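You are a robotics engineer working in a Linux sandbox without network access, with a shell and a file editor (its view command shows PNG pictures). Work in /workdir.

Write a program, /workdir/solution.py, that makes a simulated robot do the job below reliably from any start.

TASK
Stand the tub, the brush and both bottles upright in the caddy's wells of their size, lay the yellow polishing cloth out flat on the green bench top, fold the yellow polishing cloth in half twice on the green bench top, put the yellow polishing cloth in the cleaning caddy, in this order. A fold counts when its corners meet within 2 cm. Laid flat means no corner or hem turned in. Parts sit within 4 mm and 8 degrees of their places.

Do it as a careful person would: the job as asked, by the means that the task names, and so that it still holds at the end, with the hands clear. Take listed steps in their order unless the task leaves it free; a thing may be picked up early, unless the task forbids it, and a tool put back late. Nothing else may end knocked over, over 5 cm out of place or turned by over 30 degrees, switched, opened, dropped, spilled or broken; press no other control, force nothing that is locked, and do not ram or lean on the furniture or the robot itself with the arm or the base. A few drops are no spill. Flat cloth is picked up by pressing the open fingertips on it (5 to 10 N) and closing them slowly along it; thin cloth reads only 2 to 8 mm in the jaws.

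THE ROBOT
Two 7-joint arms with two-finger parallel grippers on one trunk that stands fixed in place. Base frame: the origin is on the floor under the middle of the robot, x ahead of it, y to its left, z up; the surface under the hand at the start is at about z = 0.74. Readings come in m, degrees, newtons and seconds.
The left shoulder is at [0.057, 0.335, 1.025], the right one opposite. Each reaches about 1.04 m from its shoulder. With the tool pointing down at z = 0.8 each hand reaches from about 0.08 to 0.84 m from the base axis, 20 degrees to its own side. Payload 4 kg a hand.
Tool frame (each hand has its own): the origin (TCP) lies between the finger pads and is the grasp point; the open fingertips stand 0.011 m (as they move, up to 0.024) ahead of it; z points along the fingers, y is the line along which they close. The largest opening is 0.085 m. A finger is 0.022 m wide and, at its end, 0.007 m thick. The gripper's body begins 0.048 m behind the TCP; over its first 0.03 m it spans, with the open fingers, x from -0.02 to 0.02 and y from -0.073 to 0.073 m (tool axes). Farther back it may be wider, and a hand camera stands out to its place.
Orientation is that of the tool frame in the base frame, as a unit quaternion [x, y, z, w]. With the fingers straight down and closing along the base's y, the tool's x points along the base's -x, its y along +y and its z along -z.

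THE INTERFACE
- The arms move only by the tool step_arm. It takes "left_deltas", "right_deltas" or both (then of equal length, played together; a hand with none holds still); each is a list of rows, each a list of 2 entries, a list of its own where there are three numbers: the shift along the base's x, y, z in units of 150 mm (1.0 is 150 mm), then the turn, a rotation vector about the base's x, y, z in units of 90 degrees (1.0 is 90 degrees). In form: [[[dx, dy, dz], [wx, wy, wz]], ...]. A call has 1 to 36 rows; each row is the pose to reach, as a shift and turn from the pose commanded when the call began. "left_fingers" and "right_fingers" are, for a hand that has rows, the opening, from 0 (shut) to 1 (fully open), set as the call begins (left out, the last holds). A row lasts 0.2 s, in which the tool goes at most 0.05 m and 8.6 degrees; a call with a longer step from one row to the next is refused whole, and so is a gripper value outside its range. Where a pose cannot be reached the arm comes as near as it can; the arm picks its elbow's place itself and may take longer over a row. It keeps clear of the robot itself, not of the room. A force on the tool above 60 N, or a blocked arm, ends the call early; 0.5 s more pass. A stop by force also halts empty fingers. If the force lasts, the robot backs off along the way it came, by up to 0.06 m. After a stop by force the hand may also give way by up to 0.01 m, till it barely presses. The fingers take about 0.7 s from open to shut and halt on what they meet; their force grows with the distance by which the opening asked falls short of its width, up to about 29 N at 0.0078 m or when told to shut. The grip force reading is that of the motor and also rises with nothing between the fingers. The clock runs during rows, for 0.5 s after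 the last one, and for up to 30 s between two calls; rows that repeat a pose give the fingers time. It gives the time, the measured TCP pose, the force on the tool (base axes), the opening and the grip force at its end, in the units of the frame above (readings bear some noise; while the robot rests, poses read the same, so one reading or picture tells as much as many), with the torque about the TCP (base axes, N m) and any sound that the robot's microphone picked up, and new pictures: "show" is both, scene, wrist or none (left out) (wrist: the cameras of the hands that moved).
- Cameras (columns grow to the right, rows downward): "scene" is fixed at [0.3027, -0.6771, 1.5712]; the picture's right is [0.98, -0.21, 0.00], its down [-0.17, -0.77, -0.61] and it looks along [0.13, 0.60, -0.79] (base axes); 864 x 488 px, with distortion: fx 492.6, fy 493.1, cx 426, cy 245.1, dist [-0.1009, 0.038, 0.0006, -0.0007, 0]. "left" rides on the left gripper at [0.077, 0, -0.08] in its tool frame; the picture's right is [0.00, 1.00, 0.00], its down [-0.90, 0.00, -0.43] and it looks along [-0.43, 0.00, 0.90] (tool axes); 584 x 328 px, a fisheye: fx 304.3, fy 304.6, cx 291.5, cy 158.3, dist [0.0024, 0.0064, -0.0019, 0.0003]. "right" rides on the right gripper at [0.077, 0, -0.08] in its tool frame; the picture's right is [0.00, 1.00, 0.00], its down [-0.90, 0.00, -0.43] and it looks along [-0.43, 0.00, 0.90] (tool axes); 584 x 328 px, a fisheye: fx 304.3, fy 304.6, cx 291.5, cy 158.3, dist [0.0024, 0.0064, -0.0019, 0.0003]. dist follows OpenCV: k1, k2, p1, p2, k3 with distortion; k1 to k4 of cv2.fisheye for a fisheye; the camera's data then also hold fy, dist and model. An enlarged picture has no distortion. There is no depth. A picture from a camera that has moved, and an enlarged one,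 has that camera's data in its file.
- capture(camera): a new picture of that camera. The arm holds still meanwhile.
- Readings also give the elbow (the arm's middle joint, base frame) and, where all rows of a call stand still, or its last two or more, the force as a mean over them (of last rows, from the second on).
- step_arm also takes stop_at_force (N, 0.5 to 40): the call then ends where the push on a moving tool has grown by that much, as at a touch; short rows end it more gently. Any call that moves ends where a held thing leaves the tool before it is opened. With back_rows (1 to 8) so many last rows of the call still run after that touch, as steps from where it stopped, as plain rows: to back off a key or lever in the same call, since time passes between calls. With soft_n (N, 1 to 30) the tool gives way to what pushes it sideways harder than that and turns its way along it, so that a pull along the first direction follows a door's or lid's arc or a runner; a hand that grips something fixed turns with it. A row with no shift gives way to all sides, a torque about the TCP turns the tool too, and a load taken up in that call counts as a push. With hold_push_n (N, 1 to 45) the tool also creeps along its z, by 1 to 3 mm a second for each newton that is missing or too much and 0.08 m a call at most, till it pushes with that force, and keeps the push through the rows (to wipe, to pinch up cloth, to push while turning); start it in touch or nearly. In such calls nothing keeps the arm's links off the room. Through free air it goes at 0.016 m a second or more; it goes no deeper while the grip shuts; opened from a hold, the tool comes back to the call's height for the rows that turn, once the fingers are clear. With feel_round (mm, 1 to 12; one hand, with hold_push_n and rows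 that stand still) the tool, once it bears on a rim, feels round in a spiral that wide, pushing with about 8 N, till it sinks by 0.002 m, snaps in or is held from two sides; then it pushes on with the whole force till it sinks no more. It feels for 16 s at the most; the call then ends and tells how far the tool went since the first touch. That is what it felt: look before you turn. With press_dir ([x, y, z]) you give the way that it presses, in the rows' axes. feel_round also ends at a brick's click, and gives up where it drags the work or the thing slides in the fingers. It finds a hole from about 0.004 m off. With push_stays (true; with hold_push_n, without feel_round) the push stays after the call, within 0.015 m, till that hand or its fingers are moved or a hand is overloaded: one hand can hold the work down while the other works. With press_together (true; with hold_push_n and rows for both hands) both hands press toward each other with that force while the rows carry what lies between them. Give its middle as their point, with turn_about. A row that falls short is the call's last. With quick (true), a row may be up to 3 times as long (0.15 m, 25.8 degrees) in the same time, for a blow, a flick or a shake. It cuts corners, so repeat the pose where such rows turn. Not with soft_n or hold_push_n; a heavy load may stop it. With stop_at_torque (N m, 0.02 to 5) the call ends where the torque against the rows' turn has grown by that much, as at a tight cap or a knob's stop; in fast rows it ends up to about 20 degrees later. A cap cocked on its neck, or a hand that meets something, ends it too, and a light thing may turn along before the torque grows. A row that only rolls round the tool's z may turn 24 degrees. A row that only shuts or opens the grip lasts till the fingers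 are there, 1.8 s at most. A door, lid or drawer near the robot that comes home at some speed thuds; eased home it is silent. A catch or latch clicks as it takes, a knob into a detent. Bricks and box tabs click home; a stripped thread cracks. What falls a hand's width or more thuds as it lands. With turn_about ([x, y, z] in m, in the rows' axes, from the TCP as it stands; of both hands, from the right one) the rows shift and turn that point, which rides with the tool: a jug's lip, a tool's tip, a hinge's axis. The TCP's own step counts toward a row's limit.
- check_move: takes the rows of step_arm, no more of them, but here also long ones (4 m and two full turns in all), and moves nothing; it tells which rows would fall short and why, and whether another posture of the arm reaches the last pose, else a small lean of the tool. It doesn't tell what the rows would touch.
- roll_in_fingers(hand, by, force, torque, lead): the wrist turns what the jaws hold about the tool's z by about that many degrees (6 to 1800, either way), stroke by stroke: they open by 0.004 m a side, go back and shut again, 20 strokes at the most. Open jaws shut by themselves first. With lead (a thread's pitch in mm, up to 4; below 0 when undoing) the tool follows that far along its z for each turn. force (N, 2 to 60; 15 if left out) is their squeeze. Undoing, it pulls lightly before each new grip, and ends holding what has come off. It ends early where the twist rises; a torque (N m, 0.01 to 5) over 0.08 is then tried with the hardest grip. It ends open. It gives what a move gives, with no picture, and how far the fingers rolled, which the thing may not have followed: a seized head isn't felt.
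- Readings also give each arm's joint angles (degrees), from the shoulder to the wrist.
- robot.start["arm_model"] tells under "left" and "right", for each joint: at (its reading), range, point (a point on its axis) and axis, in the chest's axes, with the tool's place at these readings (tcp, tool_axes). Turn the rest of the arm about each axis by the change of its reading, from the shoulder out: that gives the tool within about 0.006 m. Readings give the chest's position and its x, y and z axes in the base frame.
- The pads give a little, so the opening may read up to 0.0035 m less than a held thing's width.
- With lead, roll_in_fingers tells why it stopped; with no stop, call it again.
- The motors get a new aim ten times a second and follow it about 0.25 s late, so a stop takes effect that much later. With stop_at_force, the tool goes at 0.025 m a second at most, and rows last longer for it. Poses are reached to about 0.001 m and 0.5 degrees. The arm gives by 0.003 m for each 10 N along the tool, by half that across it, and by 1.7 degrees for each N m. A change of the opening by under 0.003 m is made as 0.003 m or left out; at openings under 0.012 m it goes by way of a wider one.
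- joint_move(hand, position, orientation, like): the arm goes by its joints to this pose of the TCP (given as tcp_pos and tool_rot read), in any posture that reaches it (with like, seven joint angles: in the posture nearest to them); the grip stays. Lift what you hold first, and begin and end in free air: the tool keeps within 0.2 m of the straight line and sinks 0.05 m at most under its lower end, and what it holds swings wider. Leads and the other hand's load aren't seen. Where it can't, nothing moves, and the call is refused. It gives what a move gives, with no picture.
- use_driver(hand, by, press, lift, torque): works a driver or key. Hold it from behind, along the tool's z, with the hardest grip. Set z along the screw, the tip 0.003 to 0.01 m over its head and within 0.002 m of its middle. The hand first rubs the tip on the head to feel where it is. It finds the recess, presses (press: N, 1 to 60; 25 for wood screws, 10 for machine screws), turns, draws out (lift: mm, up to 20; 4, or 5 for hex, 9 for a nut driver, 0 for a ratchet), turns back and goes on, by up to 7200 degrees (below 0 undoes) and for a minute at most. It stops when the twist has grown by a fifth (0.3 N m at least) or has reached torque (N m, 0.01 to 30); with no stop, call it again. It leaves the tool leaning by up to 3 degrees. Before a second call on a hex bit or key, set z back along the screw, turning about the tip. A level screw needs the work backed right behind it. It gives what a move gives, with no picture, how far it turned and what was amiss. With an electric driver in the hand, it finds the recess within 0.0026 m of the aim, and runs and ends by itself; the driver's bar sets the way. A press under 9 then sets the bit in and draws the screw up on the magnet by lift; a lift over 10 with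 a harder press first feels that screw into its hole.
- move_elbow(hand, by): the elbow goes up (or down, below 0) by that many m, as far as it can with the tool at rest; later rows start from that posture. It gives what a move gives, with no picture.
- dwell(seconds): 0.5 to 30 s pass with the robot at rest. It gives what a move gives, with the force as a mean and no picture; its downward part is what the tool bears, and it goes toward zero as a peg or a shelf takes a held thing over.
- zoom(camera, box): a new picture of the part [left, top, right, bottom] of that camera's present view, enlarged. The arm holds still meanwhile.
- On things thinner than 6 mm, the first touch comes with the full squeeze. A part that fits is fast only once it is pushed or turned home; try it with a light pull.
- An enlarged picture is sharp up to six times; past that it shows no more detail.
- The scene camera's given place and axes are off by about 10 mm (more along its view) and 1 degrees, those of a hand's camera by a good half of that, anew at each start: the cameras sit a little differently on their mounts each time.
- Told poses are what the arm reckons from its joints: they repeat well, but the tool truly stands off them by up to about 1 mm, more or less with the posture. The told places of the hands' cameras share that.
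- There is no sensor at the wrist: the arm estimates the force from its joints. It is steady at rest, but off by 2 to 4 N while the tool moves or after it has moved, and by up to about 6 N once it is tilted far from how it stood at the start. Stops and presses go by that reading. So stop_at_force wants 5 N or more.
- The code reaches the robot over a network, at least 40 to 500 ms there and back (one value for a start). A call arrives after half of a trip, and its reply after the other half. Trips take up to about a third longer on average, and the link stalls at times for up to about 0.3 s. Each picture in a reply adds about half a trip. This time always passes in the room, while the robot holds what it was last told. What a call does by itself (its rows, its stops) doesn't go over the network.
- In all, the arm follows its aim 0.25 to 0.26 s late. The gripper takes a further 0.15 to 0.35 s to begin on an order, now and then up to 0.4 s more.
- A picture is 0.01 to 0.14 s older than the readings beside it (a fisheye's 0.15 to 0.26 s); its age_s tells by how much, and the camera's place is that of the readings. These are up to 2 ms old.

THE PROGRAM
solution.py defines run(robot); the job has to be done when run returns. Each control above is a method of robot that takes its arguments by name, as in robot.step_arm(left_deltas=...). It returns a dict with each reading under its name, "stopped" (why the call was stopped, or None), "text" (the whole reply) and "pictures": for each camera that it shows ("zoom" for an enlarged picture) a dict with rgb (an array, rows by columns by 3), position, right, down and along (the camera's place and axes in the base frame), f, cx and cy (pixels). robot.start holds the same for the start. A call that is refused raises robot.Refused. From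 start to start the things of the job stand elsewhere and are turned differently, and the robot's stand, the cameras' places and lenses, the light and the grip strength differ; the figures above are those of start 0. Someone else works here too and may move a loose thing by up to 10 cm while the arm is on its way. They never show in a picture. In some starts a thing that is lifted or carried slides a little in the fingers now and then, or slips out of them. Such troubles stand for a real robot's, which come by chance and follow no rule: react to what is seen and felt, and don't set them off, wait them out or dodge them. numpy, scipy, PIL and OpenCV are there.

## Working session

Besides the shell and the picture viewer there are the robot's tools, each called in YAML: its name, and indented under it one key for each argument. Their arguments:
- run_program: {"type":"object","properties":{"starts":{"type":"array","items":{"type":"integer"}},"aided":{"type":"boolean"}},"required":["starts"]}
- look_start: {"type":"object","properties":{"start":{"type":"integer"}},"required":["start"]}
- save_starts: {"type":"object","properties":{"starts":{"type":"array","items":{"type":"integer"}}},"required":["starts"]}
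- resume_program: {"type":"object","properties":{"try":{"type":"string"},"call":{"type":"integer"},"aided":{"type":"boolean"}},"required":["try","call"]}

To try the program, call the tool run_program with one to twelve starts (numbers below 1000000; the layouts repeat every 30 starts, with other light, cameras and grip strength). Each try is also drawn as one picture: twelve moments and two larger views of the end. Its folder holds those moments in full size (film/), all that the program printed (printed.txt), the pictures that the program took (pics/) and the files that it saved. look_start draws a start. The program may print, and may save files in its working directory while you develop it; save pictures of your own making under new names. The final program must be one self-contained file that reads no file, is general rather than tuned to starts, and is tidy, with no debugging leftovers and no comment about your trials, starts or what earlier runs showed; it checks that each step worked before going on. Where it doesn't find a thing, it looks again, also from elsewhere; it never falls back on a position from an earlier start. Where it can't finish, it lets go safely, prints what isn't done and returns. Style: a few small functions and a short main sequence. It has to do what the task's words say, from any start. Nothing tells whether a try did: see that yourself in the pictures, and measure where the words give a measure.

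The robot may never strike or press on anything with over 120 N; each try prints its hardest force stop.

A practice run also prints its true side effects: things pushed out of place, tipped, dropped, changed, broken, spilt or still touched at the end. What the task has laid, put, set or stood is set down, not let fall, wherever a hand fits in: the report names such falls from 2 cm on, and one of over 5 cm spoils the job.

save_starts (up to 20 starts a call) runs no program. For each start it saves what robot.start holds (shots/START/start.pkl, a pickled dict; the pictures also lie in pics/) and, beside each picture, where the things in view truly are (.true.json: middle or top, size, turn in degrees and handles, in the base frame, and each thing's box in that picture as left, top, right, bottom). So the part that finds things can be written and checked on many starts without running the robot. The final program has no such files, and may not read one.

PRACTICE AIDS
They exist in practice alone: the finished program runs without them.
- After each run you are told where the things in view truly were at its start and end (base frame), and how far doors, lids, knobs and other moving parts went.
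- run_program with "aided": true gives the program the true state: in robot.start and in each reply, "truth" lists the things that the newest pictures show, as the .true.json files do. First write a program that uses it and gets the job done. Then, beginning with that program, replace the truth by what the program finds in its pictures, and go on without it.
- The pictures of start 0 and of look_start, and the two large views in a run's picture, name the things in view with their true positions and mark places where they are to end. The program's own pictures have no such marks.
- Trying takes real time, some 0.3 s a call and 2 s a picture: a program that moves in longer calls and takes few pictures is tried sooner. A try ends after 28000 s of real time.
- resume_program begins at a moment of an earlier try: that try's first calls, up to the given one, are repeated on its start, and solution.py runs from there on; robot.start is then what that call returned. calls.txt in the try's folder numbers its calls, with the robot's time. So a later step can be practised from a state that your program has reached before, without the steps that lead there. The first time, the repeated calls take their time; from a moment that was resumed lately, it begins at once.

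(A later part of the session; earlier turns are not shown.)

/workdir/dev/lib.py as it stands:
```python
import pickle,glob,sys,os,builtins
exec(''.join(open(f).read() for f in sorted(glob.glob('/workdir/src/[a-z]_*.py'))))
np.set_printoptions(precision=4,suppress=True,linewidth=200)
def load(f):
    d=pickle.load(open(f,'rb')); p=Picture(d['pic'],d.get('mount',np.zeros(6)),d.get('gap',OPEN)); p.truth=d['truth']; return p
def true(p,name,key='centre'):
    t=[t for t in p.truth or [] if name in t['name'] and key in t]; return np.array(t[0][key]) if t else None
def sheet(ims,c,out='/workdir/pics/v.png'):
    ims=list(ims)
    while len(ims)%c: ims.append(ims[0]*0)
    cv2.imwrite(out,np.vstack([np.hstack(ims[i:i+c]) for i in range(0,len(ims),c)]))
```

```bash
cd /workdir; ls runs | tail -15
```

```text
028_start110
028_start114
028_start3
029_start11
029_start13
029_start15
029_start23
029_start24
029_start3
029_start4
029_start5
029_start6
029_start7
029_start8
029_start9
```

```bash
cd /workdir; cat dev/res.sh dev/top.py dev/t_f2.py dev/t_g.py; for s in 3 7 13; do echo == $s; grep RESULT runs/029_start$s/log.txt | cut -c1-220; done; ls runs/029_start3
```

```text
#!/bin/bash
# res.sh NNN [width] [grep pattern]
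for d in $(ls -d runs/$1_start* | sort -t t -k3 -n); do echo "== ${d#*start}"; grep -h "^RESULT\|REFUSED\|Error\|^Trying\|^Not done\|^The items" $d/log.txt | grep -E "${3:-.}" | sed 's/^RESULT //; s/, /,/g' | tr -s ' ' | cut -c1-${2:-170}; done
import sys,cv2,numpy as np,pickle,os
# usage: top.py out cols size files...  (top view of the bench round the cloth, true corners marked)
def project(p,P):
    q=(np.asarray(P,float)-p['position'])@np.array([p['right'],p['down'],p['along']]).T
    a=q[...,:2]/q[...,2:]; r=np.linalg.norm(a,axis=-1,keepdims=True)+1e-12; k=p.get('dist')
    if k is not None and len(k)==4:
        t=np.arctan(r); a=a/r*t*(1+k[0]*t**2+k[1]*t**4+k[2]*t**6+k[3]*t**8)
    elif k is not None: a=a*(1+k[0]*r**2+k[1]*r**4)
    return a*[p['f'],p.get('fy',p['f'])]+[p['cx'],p['cy']]
if __name__=='__main__':
    out,cols,w=sys.argv[1],int(sys.argv[2]),int(sys.argv[3]); ims=[]
    for f in sys.argv[4:]:
        if not os.path.exists(f): continue
        d=pickle.load(open(f,'rb')); p=d['pic']; th=[t for t in d['truth'] if 'own_corners' in t][0]
        C=np.array(th['own_corners']); B=np.array(th['corners'])[:,:2]; c=(B.max(0)+B.min(0))/2; s=(B.max(0)-B.min(0)).max()+.06
        g=(np.arange(w)-w/2)/w*s; X,Y=np.meshgrid(c[0]-g,c[1]-g,indexing='ij')
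        uv=project(p,np.dstack([X,Y,X*0+.743])).astype(np.float32)
        im=cv2.remap(p['rgb'][:,:,::-1],uv[...,0],uv[...,1],cv2.INTER_CUBIC)
        l=cv2.cvtColor(im,cv2.COLOR_BGR2GRAY).astype(np.float32); im=np.clip(im+1.5*(cv2.GaussianBlur(l,(0,0),1.5)-cv2.GaussianBlur(l,(0,0),10))[...,None],0,255).astype(np.uint8)
        for k,q in enumerate(C):
            u=tuple(int(v) for v in ((c-q[:2])/s*w+w/2)[::-1]); cv2.circle(im,u,2,(255,0,0),-1); cv2.putText(im,str(k),(u[0]+3,u[1]+(12 if k%2 else -3)),0,.4,(255,0,0),1)
        cv2.putText(im,f.split('start')[-1][:-4],(4,14),0,.5,(0,0,255),1); ims.append(im)
    while len(ims)%cols: ims.append(ims[0]*0)
    cv2.imwrite(out,np.vstack([np.hstack(ims[i:i+cols]) for i in range(0,len(ims),cols)]))
exec(open('/workdir/dev/lib.py').read())
import re
for d in sorted(glob.glob(f'/workdir/runs/{sys.argv[1]}_start*')):
    L=open(d+'/log.txt').read()
    m=re.search(r'RESULT fold1 (\d+)',L)
    if not m: continue
    C=true(load(glob.glob(f'{d}/{int(m[1]):03d}_*.pkl')[0]),'cloth','own_corners'); a=unit(160); v=unit(70)
    near=np.argsort(C[:,0]); f=lambda i,j:(int(1000*(C[i,:2]-C[j,:2])@a),int(1000*(C[i,:2]-C[j,:2])@v))
    print(d.split('start')[1],'fold1 c2-c1 (toward near end, toward spine)',f(2,1),'c3-c0',f(3,0),end=' ')
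    for k in re.finditer(r"pic (\d+) right \['(drape', 'fold_again|stow)'.*?(\[\[.*\]\])",L):
        C=np.array(eval(k[3])); print('| hang z',np.int32(1000*(C[:,2]-C[:,2].mean())),end=' ')
    print(re.findall(r'hanging (\[.*\])',L)[1:])
import re,glob,sys
for d in sorted(glob.glob(f'/workdir/runs/{sys.argv[1]}_start*')):
    L=open(d+'/log.txt').read().split('\n'); out=[]
    for i,l in enumerate(L):
        if f"'pinch', '{sys.argv[2]}'" in l and i+1<len(L) and 'pinched' in L[i+1]:
            g=lambda l:' '.join(re.findall(r' g([\d.]+/\d+)',l)); t=lambda l:float(re.search(r't=([\d.]+)',l)[1])
            nxt=[x for x in L[i+1:i+40] if re.match(r'RESULT (after fold_again|after stow|stowed|  c0)',x)][:1]
            print(d.split('start')[1],'dt %.1f'%(t(L[i-1])-t(L[i-2])),g(L[i-1]),'|',g(l),'|',g(L[i+2]),'|',nxt[0][-75:] if nxt else '')
== 3
RESULT variant B
RESULT heap 1 [176 224 211  46] [27 27 23 20] TRUE open 0.25 top 0.803 edges [125, 94, 188, 138] diag [157, 213] z [0, 0, 0, 0]
RESULT   grips [0.412, -0.238, 0.74, 8.611, 0.0, 0.0] [0.487, -0.342, 0.74, -42.094, 0.0, 0.0]
RESULT   pinched [0.0024, 0.0024]
RESULT   span 0.250 [0.0024, 0.0024]
RESULT pass1 3 [258 318 317 302] [ 3  7 13  9] TRUE open 0.91 top 0.772 edges [300, 314, 313, 252] diag [433, 397] z [0, 0, 4, 23]
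RESULT   grips [ 0.49 -0.18] [0.378, -0.07, 0.74, -87.855, 0.0, 0.0] [0.389, -0.353, 0.74, 92.145, 0.0, 0.0] [0.9993 0.0374]
RESULT   pinched [0.0024, 0.0024]
RESULT spread 4 [313 311 313 313] [2 3 3 4] TRUE open 0.99 top 0.749 edges [312, 315, 314, 311] diag [448, 437] z [0, 0, 4, 0]
RESULT   pinched [0.0024, 0.0029]
RESULT   hanging [0.0024, 0.0029]
RESULT fold1 8 [156 314 155 317] [1 1 4 4] TRUE open 0.52 top 0.754 edges [8, 316, 3, 316] diag [320, 313] z [3, 2, 0, 4]
RESULT   pinched [0.004, 0.0048]
RESULT   hanging [0.004, 0.0048]
RESULT fold2 11 [150 159 157 155] [3 2 2 2] TRUE open 0.27 top 0.763 edges [15, 10, 9, 14] diag [3, 20] z [4, 2, 2, 9]
RESULT   c0(2,-4,4) c1(-7,-5,2) c2(2,-2,2) c3(3,11,9) max 20
RESULT   pinched [0.006, 0.0065]
RESULT   hanging [0.0048, 0.0065]
RESULT stowed 14 c0(-14,-9,8) c1(6,0,5) c2(7,-5,7) c3(0,14,22) max 30
RESULT   z [np.float64(12.4), np.float64(33.0)] [-1.3, -1.1, 1.9] [-0.4, 0.5, 15.7]
RESULT stroked 0.009 15 c0(-14,-9,8) c1(6,0,5) c2(7,-5,7) c3(1,14,21) max 30
RESULT   z [np.float64(9.9), np.float64(25.2)] [-1.2, 2.4, 0.8] [-1.1, 1.0, 14.3]
RESULT stroked 0.006 16 c0(-8,-8,8) c1(3,0,4) c2(5,-5,6) c3(-1,13,17) max 23
RESULT   z [np.float64(7.9), np.float64(6.8)] [-0.7, -1.3, 2.4] [-1.2, -1.1, 15.4]
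RESULT stroked force 17 c0(-10,-9,8) c1(2,0,5) c2(5,-5,7) c3(2,12,17) max 25
== 7
RESULT variant B
RESULT heap 2 [169 215 211  56] [24 20 19 20] TRUE open 0.25 top 0.803 edges [125, 94, 188, 138] diag [157, 213] z [0, 0, 0, 0]
RESULT   grips [0.314, -0.239, 0.74, 8.852, 0.0, 0.0] [0.389, -0.342, 0.74, -40.891, 0.0, 0.0]
RESULT   pinched [0.0024, 0.0024]
RESULT   span 0.243 [0.0024, 0.0024]
RESULT pass1 4 [267 314 317 306] [ 6  6 13  8] TRUE open 0.91 top 0.769 edges [301, 314, 309, 262] diag [432, 405] z [0, 0, 5, 11]
RESULT   grips [ 0.49  -0.185] [0.372, -0.081, 0.74, -85.339, 0.0, 0.0] [0.395, -0.362, 0.74, 94.661, 0.0, 0.0] [0.9967 0.0813]
RESULT   pinched [0.0024, 0.0024]
RESULT spread 5 [312 310 313 313] [4 3 2 5] TRUE open 1.0 top 0.751 edges [312, 314, 312, 309] diag [445, 436] z [0, 0, 5, 0]
RESULT   pinched [0.0024, 0.0029]
RESULT   hanging [0.0024, 0.0029]
RESULT fold1 9 [156 312 154 316] [2 2 5 4] TRUE open 0.51 top 0.756 edges [10, 317, 5, 314] diag [320, 312] z [3, 0, 0, 4]
RESULT   pinched [0.0041, 0.0036]
RESULT   hanging [0.0041, 0.0036]
RESULT fold2 12 [158 157 161 156] [2 2 5 5] TRUE open 0.27 top 0.772 edges [12, 15, 31, 14] diag [22, 21] z [6, 3, 1, 10]
RESULT   c0(1,-8,6) c1(-13,-8,3) c2(9,13,1) c3(3,4,10) max 31
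RESULT   pinched [0.0065, 0.0072]
RESULT   hanging [0.006, 0.0072]
RESULT stowed 15 c0(-16,-21,4) c1(2,3,10) c2(19,21,5) c3(-5,-3,22) max 54
== 13
RESULT variant B
RESULT heap 1 [175 220 210  52] [26 29 20 19] TRUE open 0.25 top 0.803 edges [125, 94, 188, 138] diag [157, 213] z [0, 0, 0, 0]
RESULT   grips [0.363, -0.237, 0.74, 9.556, 0.0, 0.0] [0.438, -0.341, 0.74, -39.764, 0.0, 0.0]
RESULT   pinched [0.0024, 0.0024]
RESULT   span 0.245 [0.0024, 0.0024]
RESULT pass1 3 [250 322 315 295] [ 8  8 15 26] TRUE open 0.89 top 0.776 edges [253, 313, 308, 291] diag [424, 399] z [0, 0, 5, 0]
RESULT   grips [ 0.49 -0.19] [0.372, -0.101, 0.74, -81.58, 0.0, 0.0] [0.413, -0.378, 0.74, 98.42, 0.0, 0.0] [0.9892 0.1464]
RESULT   pinched [0.0024, 0.0024]
RESULT spread 4 [311 311 313 313] [4 3 3 5] TRUE open 1.0 top 0.751 edges [311, 315, 311, 311] diag [444, 438] z [0, 0, 5, 1]
RESULT   pinched [0.0024, 0.0024]
RESULT   hanging [0.0024, 0.0024]
RESULT fold1 8 [313 155 315 156] [1 4 4 1] TRUE open 0.51 top 0.752 edges [6, 316, 2, 316] diag [319, 314] z [3, 1, 0, 3]
RESULT   pinched [0.0046, 0.0056]
RESULT   hanging [0.0046, 0.0053]
RESULT fold2 11 [153 158 160 155] [10  2  4  1] TRUE open 0.27 top 0.767 edges [13, 13, 17, 9] diag [7, 21] z [5, 3, 2, 10]
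RESULT   c0(2,-5,5) c1(-12,-4,3) c2(5,2,2) c3(5,7,10) max 21
RESULT   pinched [0.0049, 0.0119]
RESULT   hanging [0.0046, 0.0119]
RESULT stowed 14 c0(-10,-9,6) c1(3,0,6) c2(5,-1,8) c3(0,9,20) max 24
RESULT   z [np.float64(10.3), np.float64(25.0)] [-1.3, -1.2, 0.6] [-0.8, 0.5, 15.2]
RESULT stroked 0.006 15 c0(-7,-11,5) c1(2,1,6) c2(5,1,8) c3(-1,9,19) max 25
RESULT   z [np.float64(5.3), np.float64(6.5)] [-0.1, -0.1, 2.3] [-1.6, -0.5, 15.3]
RESULT stroked force 16 c0(-6,-10,5) c1(3,1,6) c2(5,0,8) c3(-1,9,18) max 23
RESULT   z [np.float64(12.9), np.float64(5.9)] [0.6, -1.8, 0.6] [-3.4, -1.4, 14.9]
RESULT stroked 0.009 17 c0(-7,-12,4) c1(2,2,6) c2(5,1,8) c3(-1,10,19) max 27
001_search.pkl
002_pass1.pkl
003_search.pkl
004_search.pkl
005_drape.pkl
006_search.pkl
007_search.pkl
008_search.pkl
009_drape.pkl
010_search.pkl
011_search.pkl
012_search.pkl
013_stow.pkl
014_run.pkl
015_stroke.pkl
016_stroke.pkl
017_stroke.pkl
calls.txt
film
film.png
log.txt
pics
printed.txt
solution.py
```

```bash
cd /workdir; python3 dev/top.py pics/v.png 4 400 runs/029_start7/{002_search,004_search,005_search,009_search}.pkl runs/029_start7/{012_search,015_run}.pkl runs/029_start13/{011_search,014_run}.pkl
```

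```text
(no output)
```

View /workdir/pics/v.png

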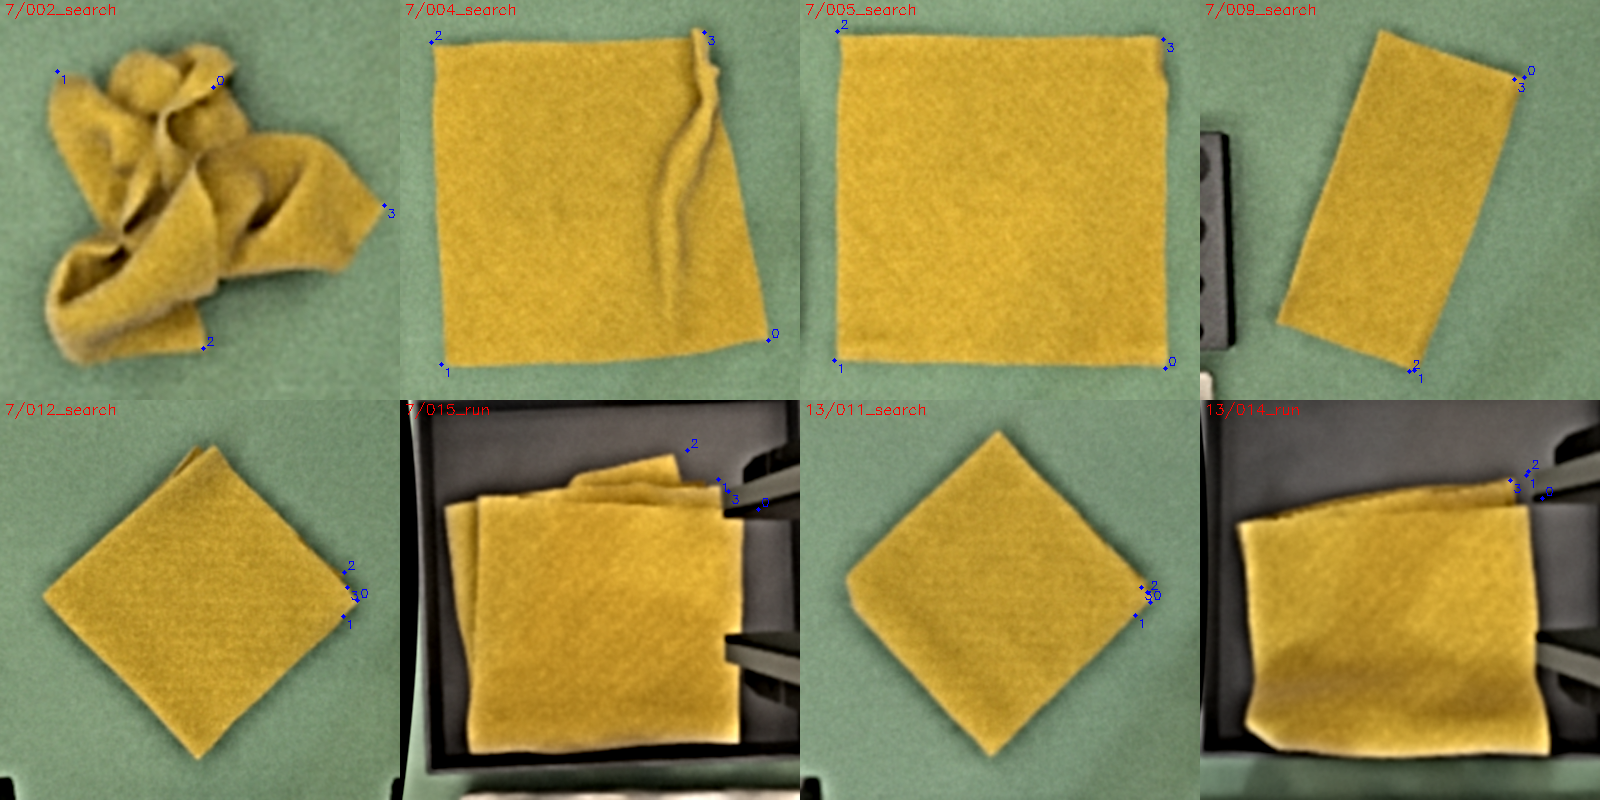

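```bash
cd /workdir; python3 dev/t_f2.py 029 | cut -c1-260; cat dev/t_exp.py | head -40; grep -n "fold_again\|stow" runs/029_start13/log.txt | sed -n 1,30p | cut -c1-260
```

```text
13 fold1 c2-c1 (toward near end, toward spine) (2, 0) c3-c0 (2, 6) | hang z [ 2  5 -8 -1] | hang z [15 -9 -7  0] ['[0.0046, 0.0053]', '[0.0046, 0.0119]']
15 fold1 c2-c1 (toward near end, toward spine) (8, 2) c3-c0 (5, 6) | hang z [ 12   1 -16   1] ['[0.0048, 0.0041]']
3 fold1 c2-c1 (toward near end, toward spine) (3, 0) c3-c0 (3, 7) | hang z [ 5 -2 -5  2] | hang z [13 -9 -5  2] ['[0.004, 0.0048]', '[0.0048, 0.0065]']
4 fold1 c2-c1 (toward near end, toward spine) (2, 4) c3-c0 (8, 5) | hang z [  9   1 -16   6] | hang z [  8   2 -15   5] ['[0.0032, 0.0038]', '[0.0109, 0.0066]']
5 fold1 c2-c1 (toward near end, toward spine) (-4, 5) c3-c0 (-1, 7) | hang z [ 20  -8 -10  -3] | hang z [ 18 -14  -6   2] ['[0.0035, 0.0044]', '[0.0059, 0.0064]']
6 fold1 c2-c1 (toward near end, toward spine) (5, 3) c3-c0 (3, 6) | hang z [ 11   3 -16   2] | hang z [ 23  -7 -17   1] ['[0.0035, 0.0045]', '[0.0051, 0.0064]']
7 fold1 c2-c1 (toward near end, toward spine) (2, 4) c3-c0 (5, 8) | hang z [  7   2 -14   4] | hang z [ 22  -6 -21   6] ['[0.0041, 0.0036]', '[0.006, 0.0072]']
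8 fold1 c2-c1 (toward near end, toward spine) (311, -3) c3-c0 (314, 2) | hang z [ -3   6  11 -15] | hang z [  4  25 -23  -6] ['[0.0056, 0.0036]', '[0.006, 0.01]']
9 fold1 c2-c1 (toward near end, toward spine) (13, -7) c3-c0 (-3, 7) | hang z [ 18   0 -13  -4] | hang z [ 20  -6 -13  -1] ['[0.0056, 0.0048]', '[0.0063, 0.0063]']
# crash test of an experiment file with canned outlines
import sys; exp=sys.argv[1]; sys.argv=['x']; __name__='m'
exec(open('/workdir/dev/t_cloth.py').read()); exec(open('/workdir/dev/mock.py').read().split("    def capture")[0])
class M2(Mock):
    n=0; truth=[{'own_corners':np.zeros((4,3))}]
    def cloth(s): return ''
    def dwell(s,**k): return dict(s.r)
    def step_arm(s,**k):
        r=Mock.step_arm(s,**k); r['left_finger_gap']=r['right_finger_gap']=.003; return r
exec(open('/workdir/dev/known.py').read()); exec(open(exp).read())
P={n:load(f'/workdir/runs/028_start105/{k:03d}_search.pkl') for n,k in dict(heap=30,pass1=31,spread=32,smooth=33,fold1=35,fold2=38,stow=42).items()}
def see(rig,tag,*a,**k):
    rig.rise(); rig.park('left'); rig.swing('right',viewpoint('right',rig.spot,.58)); rig.spot=np.array([.49,-.235]); return trace_cloth(P.get(tag,P['smooth']),.743)[0]
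def look(s,hand,q=None,wait=1,**k):
    if q is not None: s.move({hand:q},wait=wait,**k)
    s.picture=P['stow']; return s.picture
Rig.look=look
def locate_caddy(rig): rig.caddy=Caddy(np.array([.5,rig.spot[1]+.35]),0)
_note=Rig.note; worst={}
def body(q):
    g=np.array([(x,y,z) for x in(-.02,.02) for y in(-.06,-.03,0,.03,.06) for z in(-.05,-.075)]+[(.037*np.cos(a),.037*np.sin(a),z) for a in np.arange(0,6.2,.8) for z in (-.1,-.14)]+[(.095,y,-.085) for y in(-.02,.02)])
    return tcp(q)+rotation(q).apply(g)
def note(s,r):
    _note(s,r); d=norm(body(s.pose['left'])[:,None]-body(s.pose['right'])).min(); f=sys._getframe(2).f_code.co_name
    if f=='shift': f=sys._getframe(3).f_code.co_name
    worst[f]=min(worst.get(f,9),round(d,3))
Rig.note=note
for st in (3,4,5,6):
    worst.clear(); robot=M2(f'x_start{st}'); run(robot); print('time',robot.t,{k:v for k,v in worst.items() if v<.06})
70:#57 384s t=152.4 ['pinch', 'fold_again'] s | l [ 0.5032 -0.0955  0.7579] F[0.8,0.5,1.7] g80.8/0 q[39,59,-11,67,11,56,-120] | r [ 0.4612 -0.2108  0.7572] F[2.2,1.5,1.6] g80.1/0 q[16,40,0,112,1,27,-128]
71:#58 393s t=154.6 ['pinch', 'fold_again'] s | l [ 0.5038 -0.0961  0.7549] F[0.9,0.2,5.9] g81.2/1 q[39,59,-11,67,11,55,-120] | r [ 0.4614 -0.2106  0.755 ] F[2.2,1.1,5.9] g81.2/2 q[16,41,0,112,0,27,-128]
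72:#59 424s t=160.3 ['pinch', 'fold_again'] s | l [ 0.5048 -0.0977  0.7664] F[0.8,-0.5,7.5] g4.9/7 q[39,58,-10,66,11,56,-120] | r [ 0.4622 -0.2101  0.7671] F[0.5,-0.6,7.6] g6.3/18 q[16,39,0,112,0,29,-127]
73:#60 429s t=161.3 ['pinch', 'fold_again'] s | l [ 0.5026 -0.0961  0.7718] F[0.2,-0.4,0.1] g4.6/6 q[39,58,-10,66,11,57,-120] | r [ 0.4613 -0.2104  0.7756] F[1.9,2.0,-1.0] g5.6/15 q[16,38,0,112,0,30,-127]
77:#62 pic 9 right ['drape', 'fold_again'] [[0.594, -0.411, 0.792], [0.582, -0.394, 0.795], [0.597, -0.402, 0.781], [0.609, -0.407, 0.788]] 0.936 0.08
79:#64 488s t=171.7 ['drape', 'fold_again'] s | l [ 0.5207 -0.1355  0.7775] F[4.1,-2.2,1.6] g25.5/0 q[54,51,12,109,14,-25,-110] | r [ 0.4357 -0.2212  0.7767] F[-0.8,1.3,0.8] g25.2/0 q[90,65,60,128,-32,13,-155]
80:#65 502s t=175.1 ['drape', 'fold_again'] s | l [ 0.4853 -0.1008  0.8264] F[2.7,0.2,-0.1] g25.5/0 q[55,42,13,119,14,-25,-108] | r [ 0.3998 -0.1863  0.8263] F[0.9,1.1,0.1] g25.2/0 q[107,82,90,127,-59,46,-127]
94:#77 551s t=215.7 ['pinch', 'stow'] s | l [ 0.5337 -0.1526  0.7595] F[1.2,0.3,4.1] g85.1/0 q[37,69,-27,46,27,70,-100] | r [ 0.4461 -0.2328  0.7602] F[1.3,0.3,1.0] g85.1/0 q[15,39,1,116,-1,25,-150]
95:#78 558s t=217.1 ['pinch', 'stow'] s | l [ 0.5347 -0.1528  0.7539] F[0.8,0.6,6.1] g85.8/0 q[37,70,-27,46,27,69,-100] | r [ 0.4467 -0.2336  0.7538] F[1.4,0.4,6.2] g85.8/0 q[15,39,2,116,-1,24,-150]
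96:#79 586s t=221.4 ['pinch', 'stow'] s | l [ 0.536  -0.1553  0.7675] F[2.4,-1.1,10.0] g5.6/14 q[37,69,-27,44,27,70,-99] | r [ 0.4486 -0.2307  0.7684] F[1.4,3.4,9.2] g12.3/21 q[15,37,1,116,-2,26,-150]
97:#80 596s t=222.9 ['pinch', 'stow'] s | l [ 0.5334 -0.1524  0.771 ] F[0.8,-2.1,1.4] g4.9/23 q[37,69,-27,45,26,71,-99] | r [ 0.4456 -0.233   0.7747] F[1.4,1.6,-0.9] g11.9/20 q[15,36,2,116,-2,27,-150]
99:#81 633s t=228.4 ['carry', 'stow'] s | l [0.6057 0.2559 0.9913] F[1.6,-2.2,-0.9] g4.6/23 q[-2,19,-17,103,23,31,-119] | r [0.6048 0.1398 0.9912] F[0.5,0.6,0.4] g11.9/19 q[50,46,-1,55,27,62,-150]
101:#82 pic 13 right ['stow'] [[0.634, 0.123, 0.893], [0.625, 0.136, 0.868], [0.63, 0.133, 0.87], [0.641, 0.14, 0.878]] 1.007 0.08
103:#84 683s t=236.2 ['stow'] s | l [0.4726 0.2598 0.7777] F[0.3,-1.3,0.5] g29.7/0 q[-14,41,-26,112,17,30,-110] | r [0.4719 0.1428 0.7779] F[0.1,0.5,1.2] g30.4/0 q[48,63,-10,52,14,72,-148]
104:#85 691s t=238.2 ['stow'] s | l [0.4223 0.2601 0.775 ] F[1.4,0.9,1.4] g29.7/0 q[-14,38,-25,121,18,24,-112] | r [0.4216 0.1429 0.7748] F[1.8,-0.3,1.1] g30.4/0 q[50,59,-11,62,15,66,-153]
109:RESULT stowed 14 c0(-10,-9,6) c1(3,0,6) c2(5,-1,8) c3(0,9,20) max 24
```

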